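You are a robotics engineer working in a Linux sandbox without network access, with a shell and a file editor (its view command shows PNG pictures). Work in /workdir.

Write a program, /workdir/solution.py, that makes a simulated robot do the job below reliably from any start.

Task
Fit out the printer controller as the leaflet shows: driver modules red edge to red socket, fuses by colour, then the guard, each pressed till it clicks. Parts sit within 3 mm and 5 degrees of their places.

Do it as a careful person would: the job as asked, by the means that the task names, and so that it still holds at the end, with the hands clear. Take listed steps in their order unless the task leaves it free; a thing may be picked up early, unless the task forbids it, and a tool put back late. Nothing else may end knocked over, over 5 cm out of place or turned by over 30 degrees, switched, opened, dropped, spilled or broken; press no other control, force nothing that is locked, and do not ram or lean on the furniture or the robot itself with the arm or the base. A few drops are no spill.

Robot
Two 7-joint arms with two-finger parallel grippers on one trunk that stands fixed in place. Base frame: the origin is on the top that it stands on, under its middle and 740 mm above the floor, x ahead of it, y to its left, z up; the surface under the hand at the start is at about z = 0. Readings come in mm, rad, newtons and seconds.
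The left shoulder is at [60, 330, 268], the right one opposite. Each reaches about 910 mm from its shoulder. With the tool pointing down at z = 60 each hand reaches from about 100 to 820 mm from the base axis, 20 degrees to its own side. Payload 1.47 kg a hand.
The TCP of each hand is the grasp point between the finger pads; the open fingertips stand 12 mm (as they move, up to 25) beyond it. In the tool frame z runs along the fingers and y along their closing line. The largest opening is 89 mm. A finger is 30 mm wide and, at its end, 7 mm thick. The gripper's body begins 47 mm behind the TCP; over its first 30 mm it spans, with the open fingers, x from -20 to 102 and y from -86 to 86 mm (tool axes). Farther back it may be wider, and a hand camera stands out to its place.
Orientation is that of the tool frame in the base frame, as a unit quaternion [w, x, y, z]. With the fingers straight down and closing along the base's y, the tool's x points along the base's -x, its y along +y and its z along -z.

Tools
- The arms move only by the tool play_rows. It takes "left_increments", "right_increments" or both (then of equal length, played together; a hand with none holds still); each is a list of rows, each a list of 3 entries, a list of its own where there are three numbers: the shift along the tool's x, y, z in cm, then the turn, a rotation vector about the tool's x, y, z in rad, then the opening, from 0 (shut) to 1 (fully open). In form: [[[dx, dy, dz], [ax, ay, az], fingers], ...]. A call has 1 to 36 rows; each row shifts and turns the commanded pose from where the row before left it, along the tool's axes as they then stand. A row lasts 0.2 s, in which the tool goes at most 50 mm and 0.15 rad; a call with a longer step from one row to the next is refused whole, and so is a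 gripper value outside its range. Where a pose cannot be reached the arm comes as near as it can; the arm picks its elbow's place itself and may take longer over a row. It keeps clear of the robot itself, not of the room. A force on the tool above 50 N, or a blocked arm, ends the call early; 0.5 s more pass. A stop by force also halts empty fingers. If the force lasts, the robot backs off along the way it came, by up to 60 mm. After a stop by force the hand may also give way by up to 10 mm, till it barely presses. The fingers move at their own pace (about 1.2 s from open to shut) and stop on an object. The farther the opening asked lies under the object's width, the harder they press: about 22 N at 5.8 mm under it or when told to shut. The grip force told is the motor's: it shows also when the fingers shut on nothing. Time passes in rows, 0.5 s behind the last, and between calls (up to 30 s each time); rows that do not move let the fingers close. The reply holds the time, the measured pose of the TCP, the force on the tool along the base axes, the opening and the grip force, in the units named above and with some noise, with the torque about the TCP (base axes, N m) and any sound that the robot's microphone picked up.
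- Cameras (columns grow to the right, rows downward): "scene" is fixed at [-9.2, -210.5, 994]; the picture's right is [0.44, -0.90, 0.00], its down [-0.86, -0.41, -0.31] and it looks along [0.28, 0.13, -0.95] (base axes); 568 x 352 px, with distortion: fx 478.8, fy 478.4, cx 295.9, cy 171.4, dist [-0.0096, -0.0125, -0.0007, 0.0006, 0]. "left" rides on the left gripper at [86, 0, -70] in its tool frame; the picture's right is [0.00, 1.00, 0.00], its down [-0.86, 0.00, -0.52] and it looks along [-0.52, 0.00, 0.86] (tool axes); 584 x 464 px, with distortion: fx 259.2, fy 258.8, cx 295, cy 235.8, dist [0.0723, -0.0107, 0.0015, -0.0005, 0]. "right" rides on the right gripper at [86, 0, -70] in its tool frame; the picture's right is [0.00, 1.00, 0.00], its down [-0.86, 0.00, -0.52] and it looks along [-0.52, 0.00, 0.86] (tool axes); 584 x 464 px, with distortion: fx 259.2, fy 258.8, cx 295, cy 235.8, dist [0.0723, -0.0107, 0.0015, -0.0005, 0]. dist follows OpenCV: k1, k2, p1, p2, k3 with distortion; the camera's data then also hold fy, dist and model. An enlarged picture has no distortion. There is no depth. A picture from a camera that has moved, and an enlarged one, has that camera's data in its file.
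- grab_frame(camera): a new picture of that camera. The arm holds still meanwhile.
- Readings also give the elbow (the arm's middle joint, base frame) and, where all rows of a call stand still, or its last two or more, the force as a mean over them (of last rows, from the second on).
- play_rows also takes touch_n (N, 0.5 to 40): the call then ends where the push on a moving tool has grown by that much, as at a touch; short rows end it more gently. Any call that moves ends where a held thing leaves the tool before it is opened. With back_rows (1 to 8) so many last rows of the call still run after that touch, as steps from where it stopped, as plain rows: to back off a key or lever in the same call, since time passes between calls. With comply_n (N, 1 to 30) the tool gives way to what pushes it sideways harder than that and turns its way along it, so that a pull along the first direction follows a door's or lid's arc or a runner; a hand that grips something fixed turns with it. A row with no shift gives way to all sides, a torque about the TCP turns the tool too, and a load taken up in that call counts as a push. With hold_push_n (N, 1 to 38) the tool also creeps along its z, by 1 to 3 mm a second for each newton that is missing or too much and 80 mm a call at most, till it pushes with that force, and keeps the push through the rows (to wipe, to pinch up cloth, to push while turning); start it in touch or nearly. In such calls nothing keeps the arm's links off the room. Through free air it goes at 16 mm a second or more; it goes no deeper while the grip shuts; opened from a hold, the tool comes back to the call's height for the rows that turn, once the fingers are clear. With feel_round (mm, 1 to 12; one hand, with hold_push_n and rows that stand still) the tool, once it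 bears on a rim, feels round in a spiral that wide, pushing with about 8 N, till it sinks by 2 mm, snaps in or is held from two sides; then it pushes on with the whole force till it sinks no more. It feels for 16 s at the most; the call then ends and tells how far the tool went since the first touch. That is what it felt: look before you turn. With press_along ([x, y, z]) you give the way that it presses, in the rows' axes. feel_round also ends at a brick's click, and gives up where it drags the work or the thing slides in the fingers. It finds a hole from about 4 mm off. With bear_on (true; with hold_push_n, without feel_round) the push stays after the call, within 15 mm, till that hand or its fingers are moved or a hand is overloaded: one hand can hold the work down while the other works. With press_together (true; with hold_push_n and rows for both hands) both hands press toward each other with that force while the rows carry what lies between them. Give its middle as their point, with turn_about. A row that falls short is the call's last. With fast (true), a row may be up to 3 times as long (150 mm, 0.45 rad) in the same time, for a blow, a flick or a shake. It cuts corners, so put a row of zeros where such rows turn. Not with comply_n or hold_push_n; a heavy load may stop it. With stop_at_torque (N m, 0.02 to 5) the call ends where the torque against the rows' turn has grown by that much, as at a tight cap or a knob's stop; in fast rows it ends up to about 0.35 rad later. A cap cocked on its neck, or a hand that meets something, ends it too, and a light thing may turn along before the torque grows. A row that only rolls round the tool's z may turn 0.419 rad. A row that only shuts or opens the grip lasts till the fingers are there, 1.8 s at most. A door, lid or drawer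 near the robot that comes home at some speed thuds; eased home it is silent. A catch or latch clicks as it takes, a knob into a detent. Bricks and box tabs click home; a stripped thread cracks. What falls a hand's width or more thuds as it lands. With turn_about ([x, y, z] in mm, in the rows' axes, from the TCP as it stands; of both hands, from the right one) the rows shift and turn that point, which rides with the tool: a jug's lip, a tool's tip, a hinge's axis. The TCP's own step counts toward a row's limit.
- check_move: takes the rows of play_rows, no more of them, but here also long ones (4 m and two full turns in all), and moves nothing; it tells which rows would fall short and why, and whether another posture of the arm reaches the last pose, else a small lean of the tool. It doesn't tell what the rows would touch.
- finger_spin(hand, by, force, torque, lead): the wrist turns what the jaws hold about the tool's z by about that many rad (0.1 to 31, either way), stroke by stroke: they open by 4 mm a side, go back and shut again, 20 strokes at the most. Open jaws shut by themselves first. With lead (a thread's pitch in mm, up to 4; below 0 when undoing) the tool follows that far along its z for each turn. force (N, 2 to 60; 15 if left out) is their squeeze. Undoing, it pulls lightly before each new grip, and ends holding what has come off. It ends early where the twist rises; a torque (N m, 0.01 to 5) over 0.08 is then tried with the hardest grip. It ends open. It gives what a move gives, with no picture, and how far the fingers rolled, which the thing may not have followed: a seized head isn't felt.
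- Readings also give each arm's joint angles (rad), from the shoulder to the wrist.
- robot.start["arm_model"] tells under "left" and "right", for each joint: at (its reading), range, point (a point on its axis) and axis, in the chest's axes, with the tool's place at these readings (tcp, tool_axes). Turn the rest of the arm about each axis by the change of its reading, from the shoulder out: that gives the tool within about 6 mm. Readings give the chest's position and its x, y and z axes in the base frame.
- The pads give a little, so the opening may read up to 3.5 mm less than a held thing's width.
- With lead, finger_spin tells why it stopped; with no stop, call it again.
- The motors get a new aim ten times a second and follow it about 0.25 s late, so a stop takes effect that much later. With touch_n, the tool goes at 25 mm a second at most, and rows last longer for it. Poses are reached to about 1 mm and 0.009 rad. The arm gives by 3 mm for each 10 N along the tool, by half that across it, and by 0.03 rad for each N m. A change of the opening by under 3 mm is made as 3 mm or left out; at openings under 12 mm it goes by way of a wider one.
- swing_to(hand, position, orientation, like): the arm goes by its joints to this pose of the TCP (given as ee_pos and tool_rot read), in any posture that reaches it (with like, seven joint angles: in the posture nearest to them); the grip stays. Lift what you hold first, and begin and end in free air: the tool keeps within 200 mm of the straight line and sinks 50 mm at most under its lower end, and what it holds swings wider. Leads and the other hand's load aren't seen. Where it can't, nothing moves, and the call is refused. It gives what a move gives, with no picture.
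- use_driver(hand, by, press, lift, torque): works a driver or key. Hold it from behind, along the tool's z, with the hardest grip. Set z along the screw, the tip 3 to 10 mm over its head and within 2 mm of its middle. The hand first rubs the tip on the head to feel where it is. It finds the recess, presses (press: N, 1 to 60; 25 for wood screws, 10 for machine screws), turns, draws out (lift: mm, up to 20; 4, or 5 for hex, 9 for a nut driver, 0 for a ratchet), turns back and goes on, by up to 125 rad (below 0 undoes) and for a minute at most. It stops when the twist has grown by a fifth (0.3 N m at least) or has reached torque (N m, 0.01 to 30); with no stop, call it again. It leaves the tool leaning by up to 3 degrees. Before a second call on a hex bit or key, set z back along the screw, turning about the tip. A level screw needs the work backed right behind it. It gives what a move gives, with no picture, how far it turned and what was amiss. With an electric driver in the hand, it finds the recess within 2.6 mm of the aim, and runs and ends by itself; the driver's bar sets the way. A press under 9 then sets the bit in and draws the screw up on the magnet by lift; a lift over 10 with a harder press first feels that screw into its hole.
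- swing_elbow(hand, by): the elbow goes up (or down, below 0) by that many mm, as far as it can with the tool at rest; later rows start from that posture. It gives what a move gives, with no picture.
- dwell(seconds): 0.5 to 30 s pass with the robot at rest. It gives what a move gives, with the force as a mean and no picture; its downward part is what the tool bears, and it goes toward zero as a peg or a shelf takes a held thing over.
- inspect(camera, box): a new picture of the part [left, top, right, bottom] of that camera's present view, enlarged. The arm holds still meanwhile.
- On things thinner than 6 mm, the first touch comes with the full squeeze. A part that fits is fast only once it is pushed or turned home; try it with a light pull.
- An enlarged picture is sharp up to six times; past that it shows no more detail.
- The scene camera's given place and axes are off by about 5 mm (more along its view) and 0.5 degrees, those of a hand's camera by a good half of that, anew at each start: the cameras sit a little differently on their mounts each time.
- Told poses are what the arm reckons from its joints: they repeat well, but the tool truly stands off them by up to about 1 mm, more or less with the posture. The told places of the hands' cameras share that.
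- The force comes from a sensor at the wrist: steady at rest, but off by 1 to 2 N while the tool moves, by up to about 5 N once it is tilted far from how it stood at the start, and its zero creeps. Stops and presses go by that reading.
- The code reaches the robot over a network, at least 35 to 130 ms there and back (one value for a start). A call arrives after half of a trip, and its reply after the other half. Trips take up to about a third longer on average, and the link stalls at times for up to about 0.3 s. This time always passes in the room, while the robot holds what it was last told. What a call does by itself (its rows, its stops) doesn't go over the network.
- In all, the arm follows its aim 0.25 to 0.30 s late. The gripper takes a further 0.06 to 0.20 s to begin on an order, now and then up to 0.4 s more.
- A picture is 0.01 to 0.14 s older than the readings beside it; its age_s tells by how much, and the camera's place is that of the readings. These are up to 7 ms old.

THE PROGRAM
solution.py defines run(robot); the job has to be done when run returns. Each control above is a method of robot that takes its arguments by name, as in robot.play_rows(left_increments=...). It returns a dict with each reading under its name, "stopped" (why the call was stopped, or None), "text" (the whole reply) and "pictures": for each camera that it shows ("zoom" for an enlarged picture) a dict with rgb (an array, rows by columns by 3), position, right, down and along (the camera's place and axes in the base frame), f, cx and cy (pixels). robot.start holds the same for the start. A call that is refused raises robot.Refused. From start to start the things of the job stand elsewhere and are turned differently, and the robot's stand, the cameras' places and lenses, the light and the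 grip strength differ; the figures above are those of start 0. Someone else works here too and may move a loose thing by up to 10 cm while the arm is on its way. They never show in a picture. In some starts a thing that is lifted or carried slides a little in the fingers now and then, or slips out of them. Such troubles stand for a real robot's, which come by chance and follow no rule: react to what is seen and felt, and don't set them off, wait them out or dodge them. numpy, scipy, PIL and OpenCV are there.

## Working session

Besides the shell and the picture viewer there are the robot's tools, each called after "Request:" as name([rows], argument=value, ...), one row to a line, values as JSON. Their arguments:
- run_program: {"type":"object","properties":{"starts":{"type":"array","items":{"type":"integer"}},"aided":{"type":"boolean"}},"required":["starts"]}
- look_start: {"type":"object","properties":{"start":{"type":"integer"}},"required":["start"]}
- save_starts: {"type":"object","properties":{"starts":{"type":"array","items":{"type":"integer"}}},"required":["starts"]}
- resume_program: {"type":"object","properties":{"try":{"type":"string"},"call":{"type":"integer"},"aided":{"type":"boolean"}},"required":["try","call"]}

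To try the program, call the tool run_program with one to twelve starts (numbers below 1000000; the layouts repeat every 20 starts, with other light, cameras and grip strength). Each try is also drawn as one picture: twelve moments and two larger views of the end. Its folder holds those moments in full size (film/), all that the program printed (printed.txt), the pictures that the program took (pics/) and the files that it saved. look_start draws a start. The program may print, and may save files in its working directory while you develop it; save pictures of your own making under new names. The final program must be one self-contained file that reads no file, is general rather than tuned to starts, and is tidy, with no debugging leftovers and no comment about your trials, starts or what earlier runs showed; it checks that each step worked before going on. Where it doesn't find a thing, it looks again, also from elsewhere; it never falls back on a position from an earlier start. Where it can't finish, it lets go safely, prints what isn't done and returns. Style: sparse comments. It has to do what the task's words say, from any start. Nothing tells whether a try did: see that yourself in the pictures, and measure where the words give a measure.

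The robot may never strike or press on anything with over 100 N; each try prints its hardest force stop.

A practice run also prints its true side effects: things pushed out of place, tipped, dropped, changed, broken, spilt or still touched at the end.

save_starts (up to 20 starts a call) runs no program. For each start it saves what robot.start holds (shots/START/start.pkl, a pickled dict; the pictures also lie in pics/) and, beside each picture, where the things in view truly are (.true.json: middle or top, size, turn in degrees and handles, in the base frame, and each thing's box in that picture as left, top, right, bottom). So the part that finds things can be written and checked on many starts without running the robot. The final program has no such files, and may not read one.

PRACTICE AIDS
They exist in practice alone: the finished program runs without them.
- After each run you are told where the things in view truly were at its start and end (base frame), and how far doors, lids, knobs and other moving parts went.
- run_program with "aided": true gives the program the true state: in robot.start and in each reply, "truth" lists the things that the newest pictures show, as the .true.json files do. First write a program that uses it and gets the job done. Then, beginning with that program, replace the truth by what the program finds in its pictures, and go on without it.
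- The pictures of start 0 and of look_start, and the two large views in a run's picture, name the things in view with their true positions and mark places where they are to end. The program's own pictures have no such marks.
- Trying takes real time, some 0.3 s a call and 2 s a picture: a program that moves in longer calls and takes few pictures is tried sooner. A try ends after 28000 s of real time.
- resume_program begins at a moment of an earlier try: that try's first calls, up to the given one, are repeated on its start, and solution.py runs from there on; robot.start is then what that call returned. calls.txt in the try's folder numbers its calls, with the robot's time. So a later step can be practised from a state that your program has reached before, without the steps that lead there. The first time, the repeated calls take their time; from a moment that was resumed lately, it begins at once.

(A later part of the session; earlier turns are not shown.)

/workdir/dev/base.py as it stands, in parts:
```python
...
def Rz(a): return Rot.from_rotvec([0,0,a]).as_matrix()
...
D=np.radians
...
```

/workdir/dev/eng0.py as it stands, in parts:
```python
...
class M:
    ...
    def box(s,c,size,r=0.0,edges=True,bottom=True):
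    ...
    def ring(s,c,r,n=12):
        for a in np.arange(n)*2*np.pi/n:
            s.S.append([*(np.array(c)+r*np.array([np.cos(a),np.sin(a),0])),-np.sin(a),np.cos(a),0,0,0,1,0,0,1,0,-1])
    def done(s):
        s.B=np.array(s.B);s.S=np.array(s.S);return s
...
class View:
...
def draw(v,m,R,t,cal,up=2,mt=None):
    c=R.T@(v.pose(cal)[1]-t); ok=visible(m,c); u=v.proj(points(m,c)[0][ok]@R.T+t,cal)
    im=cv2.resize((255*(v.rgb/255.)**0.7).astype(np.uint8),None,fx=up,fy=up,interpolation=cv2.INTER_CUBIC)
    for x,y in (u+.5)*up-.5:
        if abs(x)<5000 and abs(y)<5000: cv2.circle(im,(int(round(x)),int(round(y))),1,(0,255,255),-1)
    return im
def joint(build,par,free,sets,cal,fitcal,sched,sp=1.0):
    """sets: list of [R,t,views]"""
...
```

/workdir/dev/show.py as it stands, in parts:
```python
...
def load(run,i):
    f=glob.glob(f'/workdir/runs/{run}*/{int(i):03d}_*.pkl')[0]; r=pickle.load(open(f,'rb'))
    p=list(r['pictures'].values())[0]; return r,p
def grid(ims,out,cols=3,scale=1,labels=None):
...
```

```bash
cd /workdir; cat dev/base.py; cat dev/t_common.py; cat dev/m_ctl.py; cat dev/show.py
```

```text
import numpy as np, cv2, pickle, time
from scipy.spatial.transform import Rotation as Rot

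def q2R(q): return Rot.from_quat([q[1],q[2],q[3],q[0]]).as_matrix()
def R2q(R):
    q=Rot.from_matrix(R).as_quat(); return [float(q[3]),float(q[0]),float(q[1]),float(q[2])]
def Rz(a): return Rot.from_rotvec([0,0,a]).as_matrix()
def Ry(a): return Rot.from_rotvec([0,a,0]).as_matrix()
def Rx(a): return Rot.from_rotvec([a,0,0]).as_matrix()
DOWN=np.diag([-1.,1,-1])
CAM=np.array([86.,0,-70]); CAX=np.array([-0.518,0,0.8555])
D=np.radians
class Bot:
    def __init__(s,robot):
        s.r=robot; s.last=robot.start; s.open={'left':1.0,'right':1.0}; s.n=0
    def pose(s,h): return np.array(s.last[h+'_ee_pos'],float), q2R(s.last[h+'_tool_rot'])
    def rows(s,h,p,R,step=45.,ang=0.14,op=None):
        p0,R0=s.pose(h)
        rv=Rot.from_matrix(R0.T@R).as_rotvec()
        n=int(max(1,np.ceil(np.linalg.norm(p-p0)/step),np.ceil(np.linalg.norm(rv)/ang)))
        if op is not None: s.open[h]=op
        out=[]
        for i in range(n):
            Ri=R0@Rot.from_rotvec(rv*i/n).as_matrix()
            out.append([(Ri.T@(p-p0)/n/10).tolist(),(rv/n).tolist(),s.open[h]])
        return out
    def play(s,h,rows,**k):
        for i in range(0,len(rows),36):
            s.last=s.r.play_rows(**{h+'_increments':rows[i:i+36]},**k)
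            if s.last['stopped']: print('STOPPED',s.last['stopped']); break
        return s.last
    def move(s,h,p,R,step=45.,ang=0.14,op=None,**k):
        p=np.array(p,float)
        s.play(h,s.rows(h,p,R,step,ang,op),**k)
        p1,R1=s.pose(h)
        print('move',h,p.round(1),'err',(p1-p).round(1),np.round(Rot.from_matrix(R1@R.T).as_rotvec(),3),'t',s.last['time'],'q',s.last[h+'_joint angles'])
        return s.last
    def save(s,name,rep):
        pickle.dump(rep,open(f'{s.n:03d}_{name}.pkl','wb')); s.n+=1
    def grab(s,cam,name=''):
        r=s.r.grab_frame(camera=cam); s.save(name or cam,dict(s.last,**r)); return r['pictures'][cam]
    def zoom(s,cam,box,name=''):
        r=s.r.inspect(camera=cam,box=[int(b) for b in box]); s.save(name or 'zoom',dict(s.last,**r)); return r['pictures']['zoom']
    def look(s,h,target,dist,R):
        return s.move(h,np.array(target,float)-R@(CAM+CAX*dist),R)
def proj(pic,P):
    P=np.atleast_2d(P)-pic['position']
    x=P@pic['right']/(P@pic['along']); y=P@pic['down']/(P@pic['along'])
    if pic.get('dist') is not None:
        k1,k2,p1,p2,k3=pic['dist']; r2=x*x+y*y; g=1+k1*r2+k2*r2*r2+k3*r2**3
        x,y=x*g+2*p1*x*y+p2*(r2+2*x*x), y*g+p1*(r2+2*y*y)+2*p2*x*y
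    return np.stack([x*pic['f']+pic['cx'],y*pic.get('fy',pic['f'])+pic['cy']],1)
import sys,glob,pickle,time,os
sys.path.insert(0,'/workdir/dev')
for _p in sorted(glob.glob('/workdir/dev/p[0-9]_*.py')): exec(compile(open(_p).read(),_p,'exec'))
from show import grid as mosaic, load
def L(s,name,k=0):
    f=sorted(glob.glob(f'/workdir/runs/00[56]_start{s}/*_{name}.pkl'))
    f=[x for x in f if not '005_start30' in x][k]
    r=pickle.load(open(f,'rb')); return r,list(r['pictures'].values())[0]
def start_of(s): return pickle.load(open(sorted(glob.glob(f'/workdir/runs/00[56]_start{s}/start.pkl'))[-1],'rb'))
def overlay(v,items,up=1,crop=None):
    im=cv2.resize((255*(np.clip(v.rgb,0,255)/255.)**0.7).astype(np.uint8),None,fx=up,fy=up,interpolation=cv2.INTER_CUBIC)
    for m,T in items:
        P=apply(T,m.contour(apply(inv(T),v.eye))[0]); P=P[v.clear(P)]
        for x,y in (v.project(P)+.5)*up-.5:
            if abs(x)<5000 and abs(y)<5000: cv2.circle(im,(int(round(x)),int(round(y))),1,(0,255,255),-1)
    if crop: 
        h,w=im.shape[:2]; im=im[int(h*crop):int(h*(1-crop)),int(w*crop):int(w*(1-crop))]
    return np.ascontiguousarray(im)
from eng0 import *
def ctl(p,m):
    z=0
    m.box([0,0,-.8],[p['L'],p['W'],1.6],0,bottom=False)
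    m.box([0,0,-p['zb']-15],[200,110,30],0,edges=False)
    for i in range(4):
        x=p['x0']+(i-1.5)*p['px']
        for s in (-1,1):
            m.box([x+s*p['row']/2,p['ys'],p['hs']/2],[p['sw'],p['sl'],p['hs']],0.2,bottom=False)
            for k in range(8): m.rect([x+s*p['row']/2,p['ys']+(k-3.5)*p['pitch'],p['hs']+.02],p['hole'],p['hole'])
        m.box([x,p['yc'],p['hc']/2],[p['cw'],p['cl'],p['hc']],0.4,bottom=False)
    for x in (p['xf1'],p['xf2']):
        m.box([x,p['yf'],p['hf']/2],[p['fl'],p['fw'],p['hf']],0.5,bottom=False)
        for s in (-1,1): m.rect([x+s*p['slot']/2,p['yf'],p['hf']+.02],p['sa'],p['sb'])
        m.rect([x,p['yl'],.02],p['ll'],p['lw'])
    m.box([p['xk'],p['yk'],p['hk']/2],[p['wk'],p['wk'],p['hk']],0.2,bottom=False)
    m.box([p['xt'],p['yt'],p['ht']/2],[p['wt'],p['lt'],p['ht']],0.5,bottom=False)
    for y in (-12,-24): m.box([43,y,5],[8,8,10],0,edges=False)
    for i in (-1,1):
        for j in (-1,1): m.box([83*i,44*j,15],[9,9,50],0,edges=False)
    return m.done()
par=dict(L=150,W=84,zb=8,x0=0,px=32,row=12.7,ys=22,hs=8.5,sw=3.8,sl=22.6,pitch=2.54,hole=1.3,yc=38,hc=7,cw=12,cl=5,xf1=-52,xf2=-16,yf=-24,hf=8,fl=24,fw=9,slot=9.3,sa=6,sb=2,yl=-35.5,ll=24,lw=8,xk=22,yk=-19,hk=1.5,wk=14,xt=60,yt=-19,ht=11,wt=11,lt=25)
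if __name__=='__main__':
    V=[View(*load('004',i),'left') for i in range(25)]
    cal=np.zeros(6); sets=[]
    for g in range(5):
        s=[Rz(D(-81)),np.array([304,-179,41.]),V[5*g:5*g+1]]
        best=None
        m=ctl(par,M(sp=2))
        for dx in np.arange(-5,5.1,1):
            for dy in np.arange(-5,5.1,1):
                n=len(match(V[5*g],m,s[0],s[1]+[dx,dy,0],cal,.5,0.03)[0])
                if best is None or n>best[0]: best=(n,dx,dy)
        print(best); s[1]=s[1]+[best[1],best[2],0]
        joint(ctl,par,[],[s],cal,False,[1.5,1,1,.7],2); s[2]=V[5*g:5*g+5]; sets.append(s); print(s[1])
    free=[k for k in par if k not in('zb','px')]
    par,_=joint(ctl,par,free,sets,cal,False,[1.2,1,.7,.5,.4],2)
    print({k:round(float(v),2) for k,v in par.items()})
    for s in sets: print(s[1].round(2),np.degrees(Rot.from_matrix(s[0]).as_rotvec()).round(2))
    m=ctl(par,M())
    grid([draw(V[i],m,*sets[i//5][:2],cal,1.5) for i in (1,4,17,18)],'/workdir/v/a.png',2)
    pickle.dump((par,[s[:2] for s in sets]),open('/workdir/dev/ctl.pkl','wb'))
import sys,glob,pickle,numpy as np
from PIL import Image,ImageDraw
def load(run,i):
    f=glob.glob(f'/workdir/runs/{run}*/{int(i):03d}_*.pkl')[0]; r=pickle.load(open(f,'rb'))
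    p=list(r['pictures'].values())[0]; return r,p
def grid(ims,out,cols=3,scale=1,labels=None):
    ims=[Image.fromarray(i) if not isinstance(i,Image.Image) else i for i in ims]
    if scale!=1: ims=[i.resize((int(i.width*scale),int(i.height*scale)),Image.LANCZOS) for i in ims]
    w=max(i.width for i in ims);h=max(i.height for i in ims)
    W=Image.new('RGB',(w*min(cols,len(ims)),h*((len(ims)+cols-1)//cols)))
    for j,i in enumerate(ims):
        W.paste(i,(w*(j%cols),h*(j//cols)))
        if labels: ImageDraw.Draw(W).text((w*(j%cols)+3,h*(j//cols)+3),str(labels[j]),fill=(255,255,0))
    W.save(out)
if __name__=='__main__':
    grid([load(sys.argv[1],i)[1]['rgb'] for i in sys.argv[3:]],'/workdir/v/a.png',int(sys.argv[2]),labels=sys.argv[3:])
```

View /workdir/start0/pics/000_scene.png

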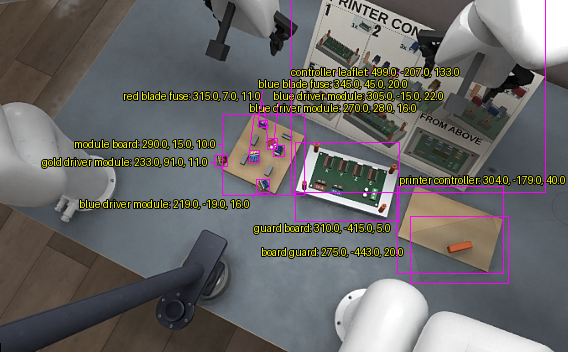

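```bash
cd /workdir; python3 - <<'E'
import json,glob
for s in range(20):
    f=sorted(glob.glob(f'shots/{s}/pics/*true.json')) or sorted(glob.glob(f'shots/{s}/*true.json'))
    seen={}
    for x in f:
        d=json.load(open(x))
        d=d if isinstance(d,list) else d.get('things',d)
        for t in d:
            seen[(t['name'],tuple(t['centre']))]=t
    print(s,'; '.join(f"{k[0].replace(' driver module','M').replace(' blade fuse','F')} {list(k[1])} t{t.get('tilt')}" for k,t in seen.items() if 'module' in k[0] and 'board' not in k[0] or 'fuse' in k[0] or 'contr' in k[0] and 'leaf' not in k[0]))
E
```

```text
0 printer controller [304.0, -179.0, 40.0] t0; blueM [270.0, 28.0, 16.0] t97; blueM [219.0, -19.0, 16.0] t97; blueM [305.0, -15.0, 22.0] t0; goldM [233.0, 91.0, 11.0] t74; redF [315.0, 7.0, 11.0] t86; blueF [345.0, 45.0, 20.0] t0
1 printer controller [227.0, -151.0, 40.0] t0; blueM [255.0, 95.0, 22.0] t0; blueM [220.0, -13.0, 12.0] t180; blueM [255.0, 35.0, 22.0] t0; goldM [212.0, 59.0, 16.0] t97; redF [328.0, 41.0, 2.0] t86; blueF [299.0, 142.0, 2.0] t86
2 printer controller [277.0, -72.0, 40.0] t0; blueM [332.0, 180.0, 16.0] t97; blueM [268.0, 53.0, 16.0] t97; blueM [309.0, 53.0, 16.0] t97; goldM [177.0, 153.0, 7.0] t97; redF [355.0, 37.0, 2.0] t86; blueF [345.0, 145.0, 20.0] t0
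3 printer controller [306.0, -183.0, 40.0] t0; blueM [305.0, 54.0, 22.0] t0; blueM [231.0, -30.0, 16.0] t97; blueM [334.0, -34.0, 16.0] t97; goldM [248.0, 73.0, 16.0] t97; redF [351.0, -2.0, 20.0] t0; blueF [344.0, 89.0, 11.0] t86
4 printer controller [258.0, -156.0, 40.0] t0; blueM [329.0, 73.0, 16.0] t97; blueM [227.0, -12.0, 16.0] t97; blueM [282.0, 29.0, 16.0] t97; goldM [232.0, 80.0, 16.0] t97; redF [370.0, -24.0, 2.0] t86; blueF [387.0, 28.0, 2.0] t86
5 printer controller [219.0, -141.0, 40.0] t0; blueM [243.0, 66.0, 16.0] t97; blueM [205.0, 52.0, 22.0] t0; blueM [262.0, 29.0, 16.0] t97; goldM [209.0, 112.0, 22.0] t0; redF [295.0, 47.0, 20.0] t0; blueF [315.0, 118.0, 11.0] t86
6 printer controller [219.0, -211.0, 40.0] t0; blueM [235.0, 32.0, 16.0] t97; blueM [178.0, -34.0, 16.0] t97; blueM [282.0, -33.0, 16.0] t97; goldM [170.0, 4.0, 16.0] t97; redF [311.0, -67.0, 2.0] t86; blueF [334.0, 21.0, 2.0] t86
7 printer controller [226.0, -179.0, 40.0] t0; blueM [228.0, 58.0, 16.0] t97; blueM [166.0, 40.0, 16.0] t98; blueM [242.0, 5.0, 22.0] t0; goldM [163.0, 104.0, 10.0] t102; redF [302.0, -26.0, 8.0] t100; blueF [316.0, 69.0, 11.0] t86
8 printer controller [292.0, -255.0, 40.0] t0; blueM [317.0, 15.0, 16.0] t97; blueM [252.0, -141.0, 7.0] t97; blueM [278.0, -76.0, 16.0] t97; goldM [244.0, 66.0, 7.0] t97; redF [392.0, -56.0, 2.0] t86; blueF [345.0, -26.0, 11.0] t86
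9 printer controller [305.0, -81.0, 40.0] t0; blueM [308.0, 147.0, 22.0] t0; blueM [190.0, 88.0, 10.0] t102; blueM [288.0, 68.0, 16.0] t97; goldM [242.0, 121.0, 16.0] t97; redF [347.0, 86.0, 20.0] t0; blueF [365.0, 178.0, 11.0] t90
10 printer controller [203.0, -172.0, 40.0] t0; blueM [246.0, 68.0, 16.0] t97; blueM [151.0, -36.0, 12.0] t180; blueM [258.0, -67.0, 7.0] t97; goldM [153.0, 90.0, 7.0] t97; redF [336.0, -54.0, 2.0] t86; blueF [337.0, 2.0, 2.0] t86
11 printer controller [242.0, -250.0, 40.0] t0; blueM [289.0, 45.0, 12.0] t180; blueM [192.0, -120.0, 12.0] t180; blueM [262.0, -82.0, 16.0] t97; goldM [201.0, -28.0, 16.0] t97; redF [299.0, -96.0, 11.0] t86; blueF [329.0, -14.0, 2.0] t86
12 printer controller [265.0, -109.0, 40.0] t0; blueM [293.0, 225.0, 7.0] t97; blueM [189.0, 67.0, 10.0] t102; blueM [298.0, 26.0, 10.0] t102; goldM [203.0, 113.0, 12.0] t180; redF [365.0, 67.0, 11.0] t86; blueF [347.0, 107.0, 11.0] t86
13 printer controller [296.0, -168.0, 40.0] t0; blueM [295.0, 95.0, 12.0] t180; blueM [233.0, -2.0, 16.0] t97; blueM [305.0, -15.0, 22.0] t0; goldM [263.0, 76.0, 16.0] t97; redF [341.0, -36.0, 11.0] t86; blueF [345.0, 45.0, 20.0] t0
14 printer controller [266.0, -101.0, 40.0] t0; blueM [305.0, 145.0, 22.0] t0; blueM [283.0, 36.0, 11.0] t79; blueM [329.0, 103.0, 16.0] t97; goldM [241.0, 121.0, 16.0] t97; redF [359.0, 60.0, 11.0] t86; blueF [374.0, 167.0, 7.0] t80
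15 printer controller [216.0, -192.0, 40.0] t0; blueM [255.0, 45.0, 22.0] t0; blueM [177.0, -82.0, 10.0] t102; blueM [250.0, -72.0, 10.0] t102; goldM [205.0, 45.0, 22.0] t0; redF [275.0, 20.0, 11.0] t86; blueF [295.0, 45.0, 20.0] t0
16 printer controller [268.0, -71.0, 40.0] t0; blueM [297.0, 136.0, 22.0] t0; blueM [230.0, 42.0, 16.0] t97; blueM [322.0, 55.0, 16.0] t97; goldM [224.0, 149.0, 16.0] t97; redF [377.0, 78.0, 2.0] t86; blueF [359.0, 176.0, 8.0] t106
17 printer controller [242.0, -90.0, 40.0] t0; blueM [265.0, 140.0, 22.0] t0; blueM [184.0, 85.0, 16.0] t97; blueM [240.0, 76.0, 16.0] t97; goldM [236.0, 173.0, 16.0] t97; redF [298.0, 102.0, 11.0] t86; blueF [305.0, 178.0, 7.0] t119
18 printer controller [299.0, -87.0, 40.0] t0; blueM [294.0, 171.0, 16.0] t97; blueM [226.0, 102.0, 16.0] t97; blueM [285.0, 101.0, 16.0] t97; goldM [255.0, 145.0, 22.0] t0; redF [345.0, 85.0, 20.0] t0; blueF [393.0, 124.0, 2.0] t86
19 printer controller [279.0, -65.0, 40.0] t0; blueM [324.0, 206.0, 7.0] t97; blueM [224.0, 89.0, 16.0] t97; blueM [302.0, 76.0, 22.0] t0; goldM [204.0, 145.0, 11.0] t66; redF [340.0, 104.0, 11.0] t86; blueF [389.0, 132.0, 2.0] t86
```

```bash
cd /workdir; python3 dev/show.py 004 3 45 46 47 48 49 50 51 52 53 54 55 56; cat dev/eng0.py
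```

```text
import sys; sys.path.insert(0,'/workdir/dev')
from base import *
from show import load,grid
from scipy.optimize import least_squares
E3=np.eye(3)
def expm(v): return Rot.from_rotvec(v).as_matrix()
def hits(o,d,B):
    with np.errstate(divide='ignore',invalid='ignore'):
        inv=1/np.where(np.abs(d)<1e-9,1e-9,d)[:,None,:]
        a=(B[None,:,:3]-B[None,:,3:6]-o[:,None,:])*inv; b=(B[None,:,:3]+B[None,:,3:6]-o[:,None,:])*inv
    near=np.minimum(a,b).max(2); far=np.maximum(a,b).min(2)
    return np.where((near<=far)&(far>0),near,np.inf)
class M:
    def __init__(s,counts=None,sp=1.0):
        s.B=[];s.S=[];s.counts=counts or [];s.fixed=counts is not None;s.i=0;s.sp=sp
    def n(s,L):
        if not s.fixed: s.counts.append(max(1,int(round(L/s.sp))))
        s.i+=1; return s.counts[s.i-1]
    def line(s,c,t,h,n1,n2,r,m=0.0):
        n=s.n(2*h); h=max(h-m,0.01)
        for k in range(n): s.S.append([*(c+t*h*((2*k+1)/n-1)),*t,*n1,*n2,r,len(s.B)])
    def box(s,c,size,r=0.0,edges=True,bottom=True):
        c=np.array(c,float);h=np.array(size,float)/2
        if edges:
          for a in range(3):
            b,d=(a+1)%3,(a+2)%3
            for i in (-1,1):
                for j in (-1,1):
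                    n1,n2=E3[b]*i,E3[d]*j
                    if not bottom and min(n1[2],n2[2])<0: continue
                    s.line(c+n1*h[b]+n2*h[d],E3[a],h[a],n1,n2,r,0.3)
        s.B.append([*c,*h,r])
    def rect(s,c,w,l):
        c=np.array(c,float)
        for i in (-1,1):
            s.line(c+E3[1]*i*l/2,E3[0],w/2,E3[2],E3[2],0,0.2); s.line(c+E3[0]*i*w/2,E3[1],l/2,E3[2],E3[2],0,0.2)
    def ring(s,c,r,n=12):
        for a in np.arange(n)*2*np.pi/n:
            s.S.append([*(np.array(c)+r*np.array([np.cos(a),np.sin(a),0])),-np.sin(a),np.cos(a),0,0,0,1,0,0,1,0,-1])
    def done(s):
        s.B=np.array(s.B);s.S=np.array(s.S);return s
def points(m,c):
    S=m.S;P,T,N1,N2,r=S[:,:3],S[:,3:6],S[:,6:9],S[:,9:12],S[:,12:13]
    v=c-P; v/=np.linalg.norm(v,axis=1)[:,None]
    f1,f2=(v*N1).sum(1),(v*N2).sum(1)
    n=np.cross(T,v); n*=np.sign((n*(N1+N2)).sum(1))[:,None]; n/=np.linalg.norm(n,axis=1)[:,None]+1e-9
    n=np.where(((f1>0)&(f2>0))[:,None],(N1+N2)*0.7071,n)
    return P+r*(n-N1-N2),v,f1,f2
def visible(m,c):
    P,v,f1,f2=points(m,c); S=m.S
    ok=np.maximum(f1,f2)>0.1
    o=S[:,:3]+0.06*(S[:,6:9]+S[:,9:12])
    ok[ok]=~np.isfinite(hits(o[ok],v[ok],m.B)).any(1)
    return ok
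class View:
    def __init__(s,rep,pic,h):
        s.rgb=pic['rgb']; s.f,s.cx,s.cy=pic['f'],pic['cx'],pic['cy']
        s.p=np.array(pic['position']); u,_,vt=np.linalg.svd(np.stack([pic['right'],pic['down'],pic['along']],1)); s.R=u@vt
        s.im=cv2.GaussianBlur(np.sqrt(s.rgb.astype(np.float32)/255),(0,0),0.8); s.rep=rep; s.h=h
    def pose(s,cal): return s.R@expm(cal[3:]), s.p+s.R@cal[:3]
    def proj(s,P,cal):
        R,p=s.pose(cal); Q=(P-p)@R
        return Q[:,:2]/Q[:,2:]*s.f+[s.cx,s.cy]
def match(v,m,R,t,cal,mm,thr=0.012):
    c=R.T@(v.pose(cal)[1]-t); ok=visible(m,c); idx=np.where(ok)[0]
    P=points(m,c)[0][idx]@R.T+t; u=v.proj(P,cal); d=v.proj(P+m.S[idx,3:6]@R.T,cal)-u
    sc=v.f/np.linalg.norm(c); L=max(2,int(round(mm*sc))); ln=np.linalg.norm(d,axis=1); d/=ln[:,None]; n=d[:,::-1]*[-1,1]
    H,W=v.im.shape[:2]; k=(u[:,0]>L+2)&(u[:,0]<W-L-3)&(u[:,1]>L+2)&(u[:,1]<H-L-3)&(ln>0.3*sc)
    idx,u,d,n=idx[k],u[k],d[k],n[k]
    if len(idx)==0: return idx,u,n
    ks=np.arange(-L-2,L+3); pr=0
    for a in (-.25*sc,0,.25*sc):
        g=(u[:,None]+ks[None,:,None]*n[:,None]+a*d[:,None]).astype(np.float32)
        pr=pr+cv2.remap(v.im,g[...,0],g[...,1],cv2.INTER_LINEAR)/3
    g=np.linalg.norm(pr[:,2:]-pr[:,:-2],axis=2)/2
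    pk=(g[:,1:-1]>=g[:,2:])&(g[:,1:-1]>g[:,:-2])
    sc_=np.minimum(g[:,1:-1],0.06)*pk*np.exp(-(ks[2:-2]/L)**2*1.5)
    j=sc_.argmax(1); a=np.arange(len(j)); g0,g1,g2=g[a,j],g[a,j+1],g[a,j+2]
    off=ks[2:-2][j]+0.5*(g0-g2)/np.minimum(g0-2*g1+g2,-1e-6)
    k=(g1>thr)&pk[a,j]
    return idx[k],(u+off[:,None]*n)[k],n[k]
def draw(v,m,R,t,cal,up=2,mt=None):
    c=R.T@(v.pose(cal)[1]-t); ok=visible(m,c); u=v.proj(points(m,c)[0][ok]@R.T+t,cal)
    im=cv2.resize((255*(v.rgb/255.)**0.7).astype(np.uint8),None,fx=up,fy=up,interpolation=cv2.INTER_CUBIC)
    for x,y in (u+.5)*up-.5:
        if abs(x)<5000 and abs(y)<5000: cv2.circle(im,(int(round(x)),int(round(y))),1,(0,255,255),-1)
    return im
def joint(build,par,free,sets,cal,fitcal,sched,sp=1.0):
    """sets: list of [R,t,views]"""
    for mm in sched:
        m=build(par,M(sp=sp)); counts=m.counts
        obs=[[match(v,m,R,t,cal,mm) for v in vs] for R,t,vs in sets]
        def unpack(x):
            p=dict(par); 
            for i,k in enumerate(free): p[k]=par[k]+x[i]
            x=x[len(free):]; c=cal+(x[:6]*[1,1,1,.01,.01,.01] if fitcal else 0); x=x[6:]
            return p,c,[(expm(x[6*i+3:6*i+6]*.01)@s[0],s[1]+x[6*i:6*i+3]) for i,s in enumerate(sets)]
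        cache={}
        def res(x):
            p,c,ps=unpack(x); key=tuple(x[:len(free)])
            if key not in cache: cache[key]=build(p,M(list(counts),sp))
            mo=cache[key]; out=[]
            for (R,t),s,ob in zip(ps,sets,obs):
                for v,(idx,u,n) in zip(s[2],ob):
                    cc=R.T@(v.pose(c)[1]-t)
                    out.append(((v.proj(points(mo,cc)[0][idx]@R.T+t,c)-u)*n).sum(1)*np.linalg.norm(cc)/v.f)
            return np.concatenate(out+[x*0.02])
        r=least_squares(res,np.zeros(len(free)+6+6*len(sets)),loss='cauchy',f_scale=mm/3,max_nfev=6)
        par,cal,ps=unpack(r.x)
        for s,(R,t) in zip(sets,ps): s[0],s[1]=R,t
        print(mm,len(r.fun),'med',np.median(np.abs(r.fun)).round(3),'cal',cal[:3].round(2),np.degrees(cal[3:]).round(3))
    return par,cal
```

View /workdir/v/a.png

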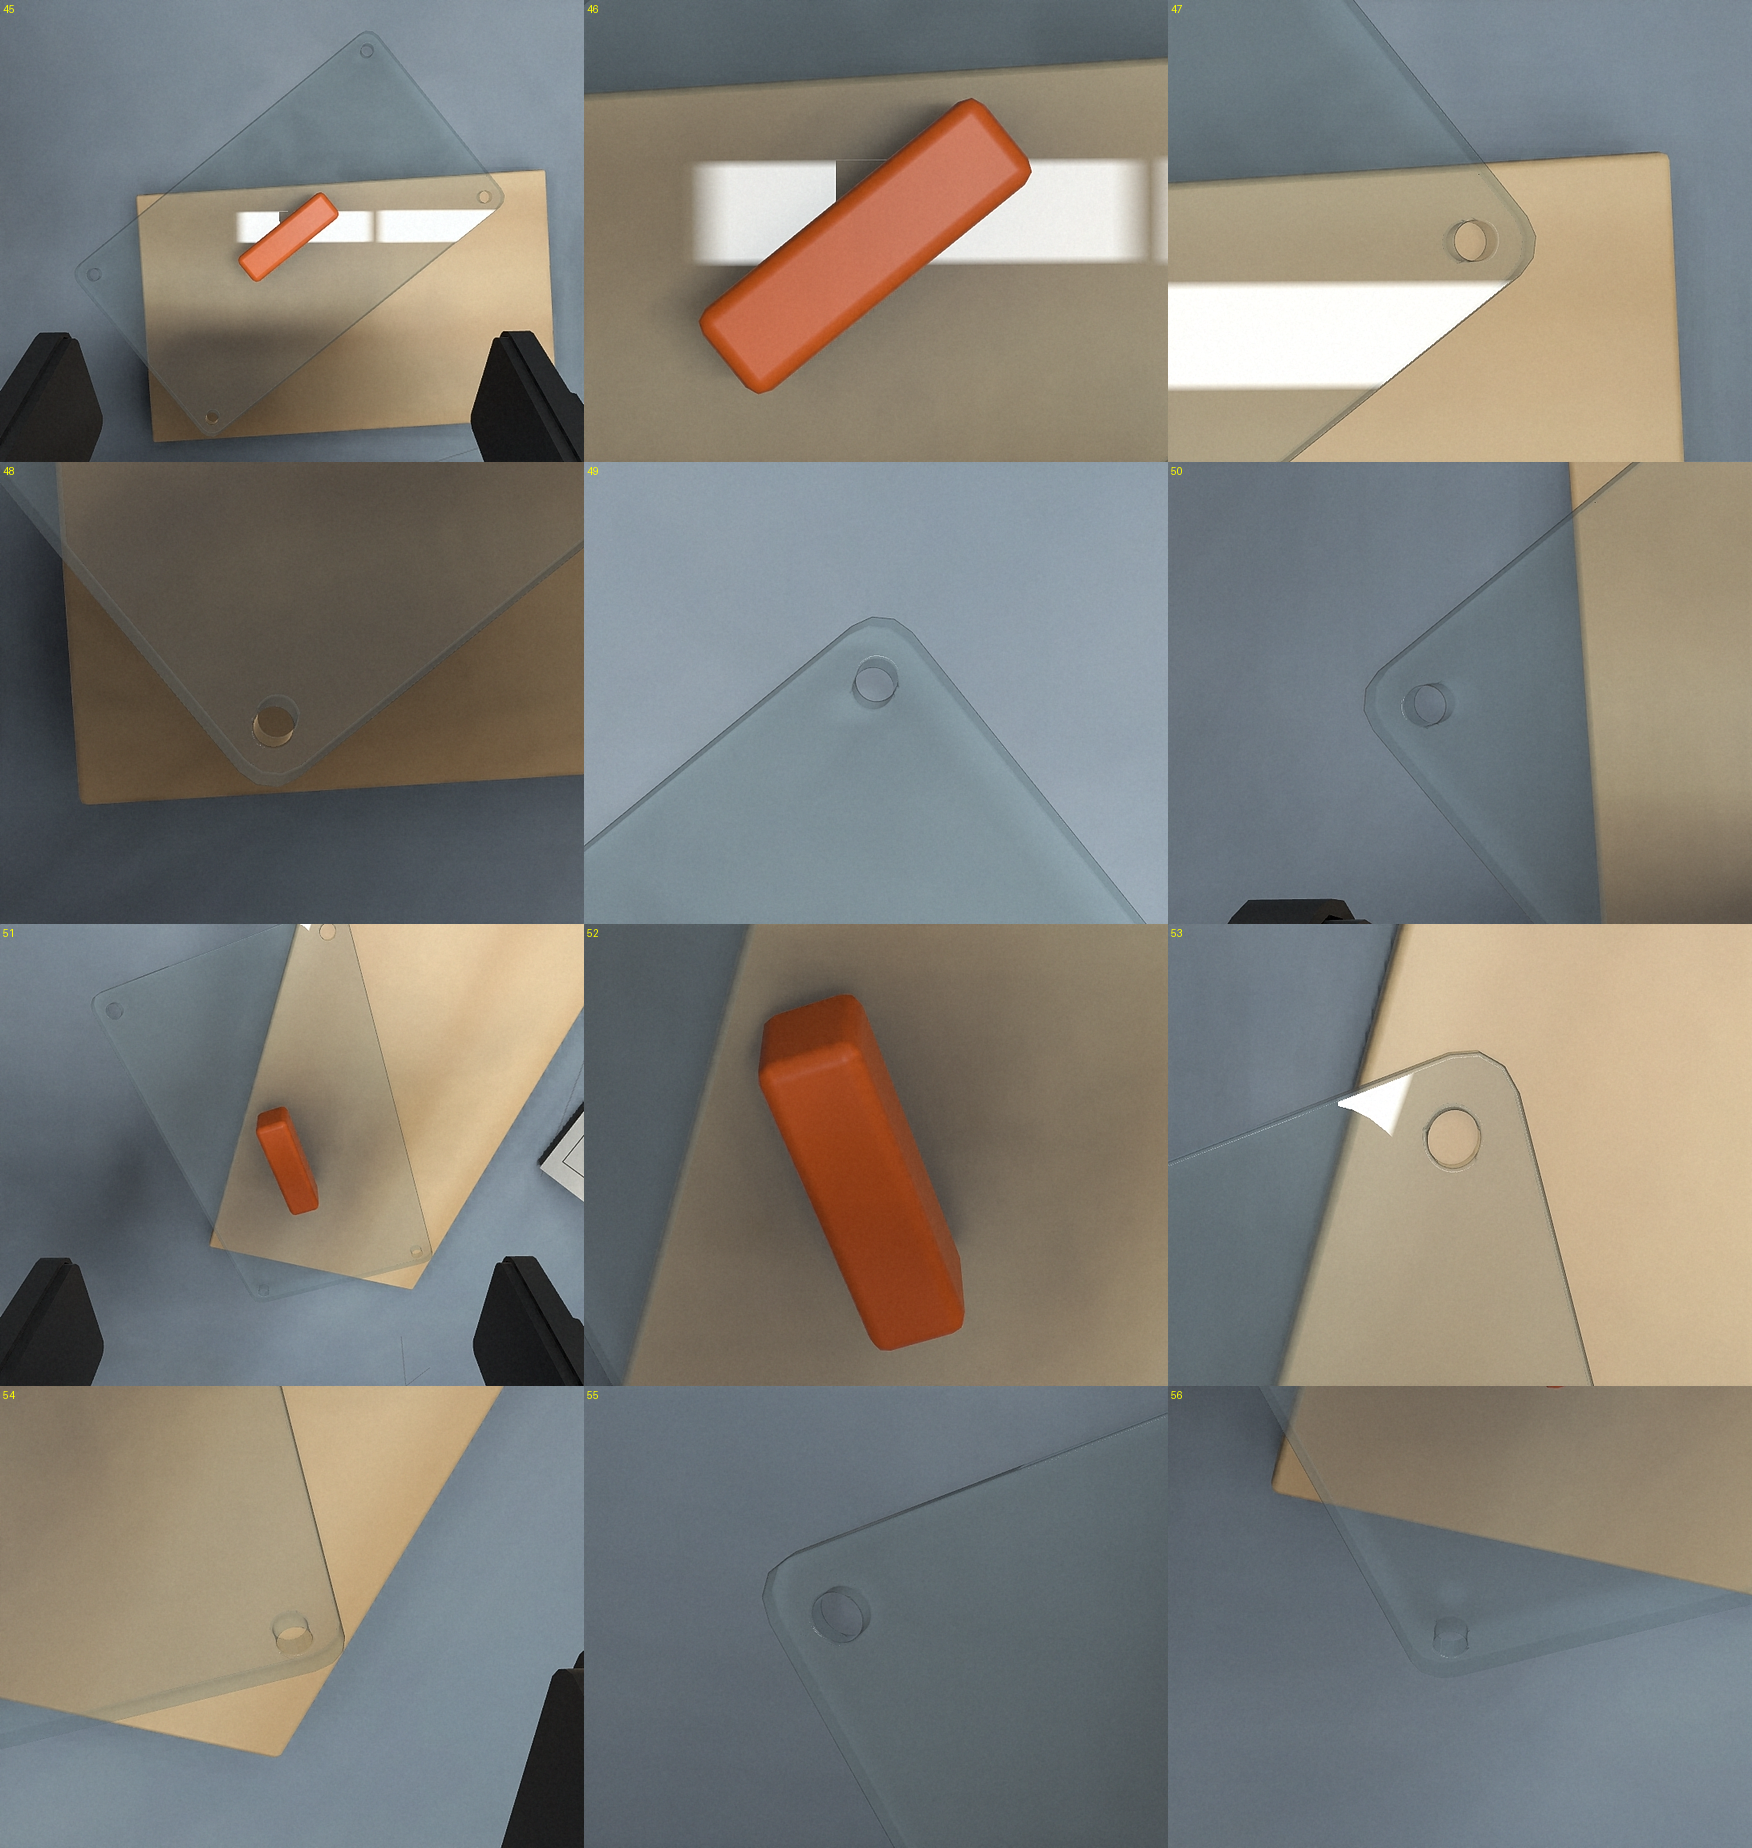

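```bash
cd /workdir/dev; cat > m_guard.py <<'E'
from eng0 import *
def g(p,m):
    m.box([0,0,-p['th']/2],[p['L'],p['W'],p['th']],0.2)
    m.box([p['hx'],p['hy'],p['hh']/2-2],[p['hl'],p['hw'],p['hh']+4],p['r'],bottom=False)
    for i in (-1,1):
        for j in (-1,1): m.ring([83*i,44*j,0.02],p['hr'])
    return m.done()
par=dict(th=4,L=182,W=104,hx=0,hy=0,hh=18,hl=45,hw=12,r=2,hr=2.8)
r,_=load('004',45); print([t for t in r['truth'] if 'guard' in t['name']], [k for k in r['pictures']])
V=[View(*load('004',i),'right') for i in (46,47,48,49,50,52,53,54,55,56)]
t=[t for t in r['truth'] if t['name']=='board guard'][0]
sets=[[Rz(D(t['yaw'])),np.array([*t['centre'][:2],13.]),V[:5]],[Rz(D(t['yaw'])),np.array([*t['centre'][:2],13.]),V[5:]]]
joint(g,par,[],sets,np.zeros(6),False,[4,3,2,1.5,1],2)
par,_=joint(g,par,['L','W','hh','hl','hw','hr','hx','hy','th'],sets,np.zeros(6),False,[1.5,1,.7,.5,.5],1.5)
print({k:round(float(v),2) for k,v in par.items()})
for s in sets: print(s[1].round(2),np.degrees(Rot.from_matrix(s[0]).as_rotvec()).round(2))
m=g(par,M())
grid([draw(V[i],m,*sets[i//5][:2],np.zeros(6),1) for i in (0,1,3,5,6,7)],'/workdir/v/a.png',3)
E
python3 m_guard.py; python3 - <<'E'
import sys; sys.path.insert(0,'/workdir/dev')
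from show import *
grid([load('004',i)[1]['rgb'] for i in (15,16,17,20,21,22)],'/workdir/v/b.png',3)
E
```

```text
[{'name': 'board guard', 'centre': [275.0, -443.0, 20.0], 'size': [182.0, 104.0, 22.0], 'yaw': -51.0, 'tilt': 0, 'foot_top_z': [9.0, 31.0]}, {'name': 'guard board', 'centre': [310.0, -415.0, 5.0], 'size': [196.0, 120.0, 9.0], 'yaw': -87.0, 'tilt': 0, 'foot_top_z': [0.0, 9.0]}] ['zoom']
4 586 med 0.343 cal [0. 0. 0.] [0. 0. 0.]
3 628 med 0.162 cal [0. 0. 0.] [0. 0. 0.]
2 616 med 0.146 cal [0. 0. 0.] [0. 0. 0.]
1.5 604 med 0.143 cal [0. 0. 0.] [0. 0. 0.]
1 600 med 0.133 cal [0. 0. 0.] [0. 0. 0.]
1.5 778 med 0.076 cal [0. 0. 0.] [0. 0. 0.]
1 779 med 0.058 cal [0. 0. 0.] [0. 0. 0.]
0.7 774 med 0.049 cal [0. 0. 0.] [0. 0. 0.]
0.5 769 med 0.04 cal [0. 0. 0.] [0. 0. 0.]
0.5 770 med 0.039 cal [0. 0. 0.] [0. 0. 0.]
{'th': 4.0, 'L': 182.06, 'W': 103.78, 'hx': 0.28, 'hy': -0.61, 'hh': 18.67, 'hl': 45.8, 'hw': 11.87, 'r': 2.0, 'hr': 2.97}
[ 276.58 -445.35   19.5 ] [ -0.13   1.31 -51.16]
[ 272.81 -441.72   19.43] [  0.26   0.58 -51.  ]
```

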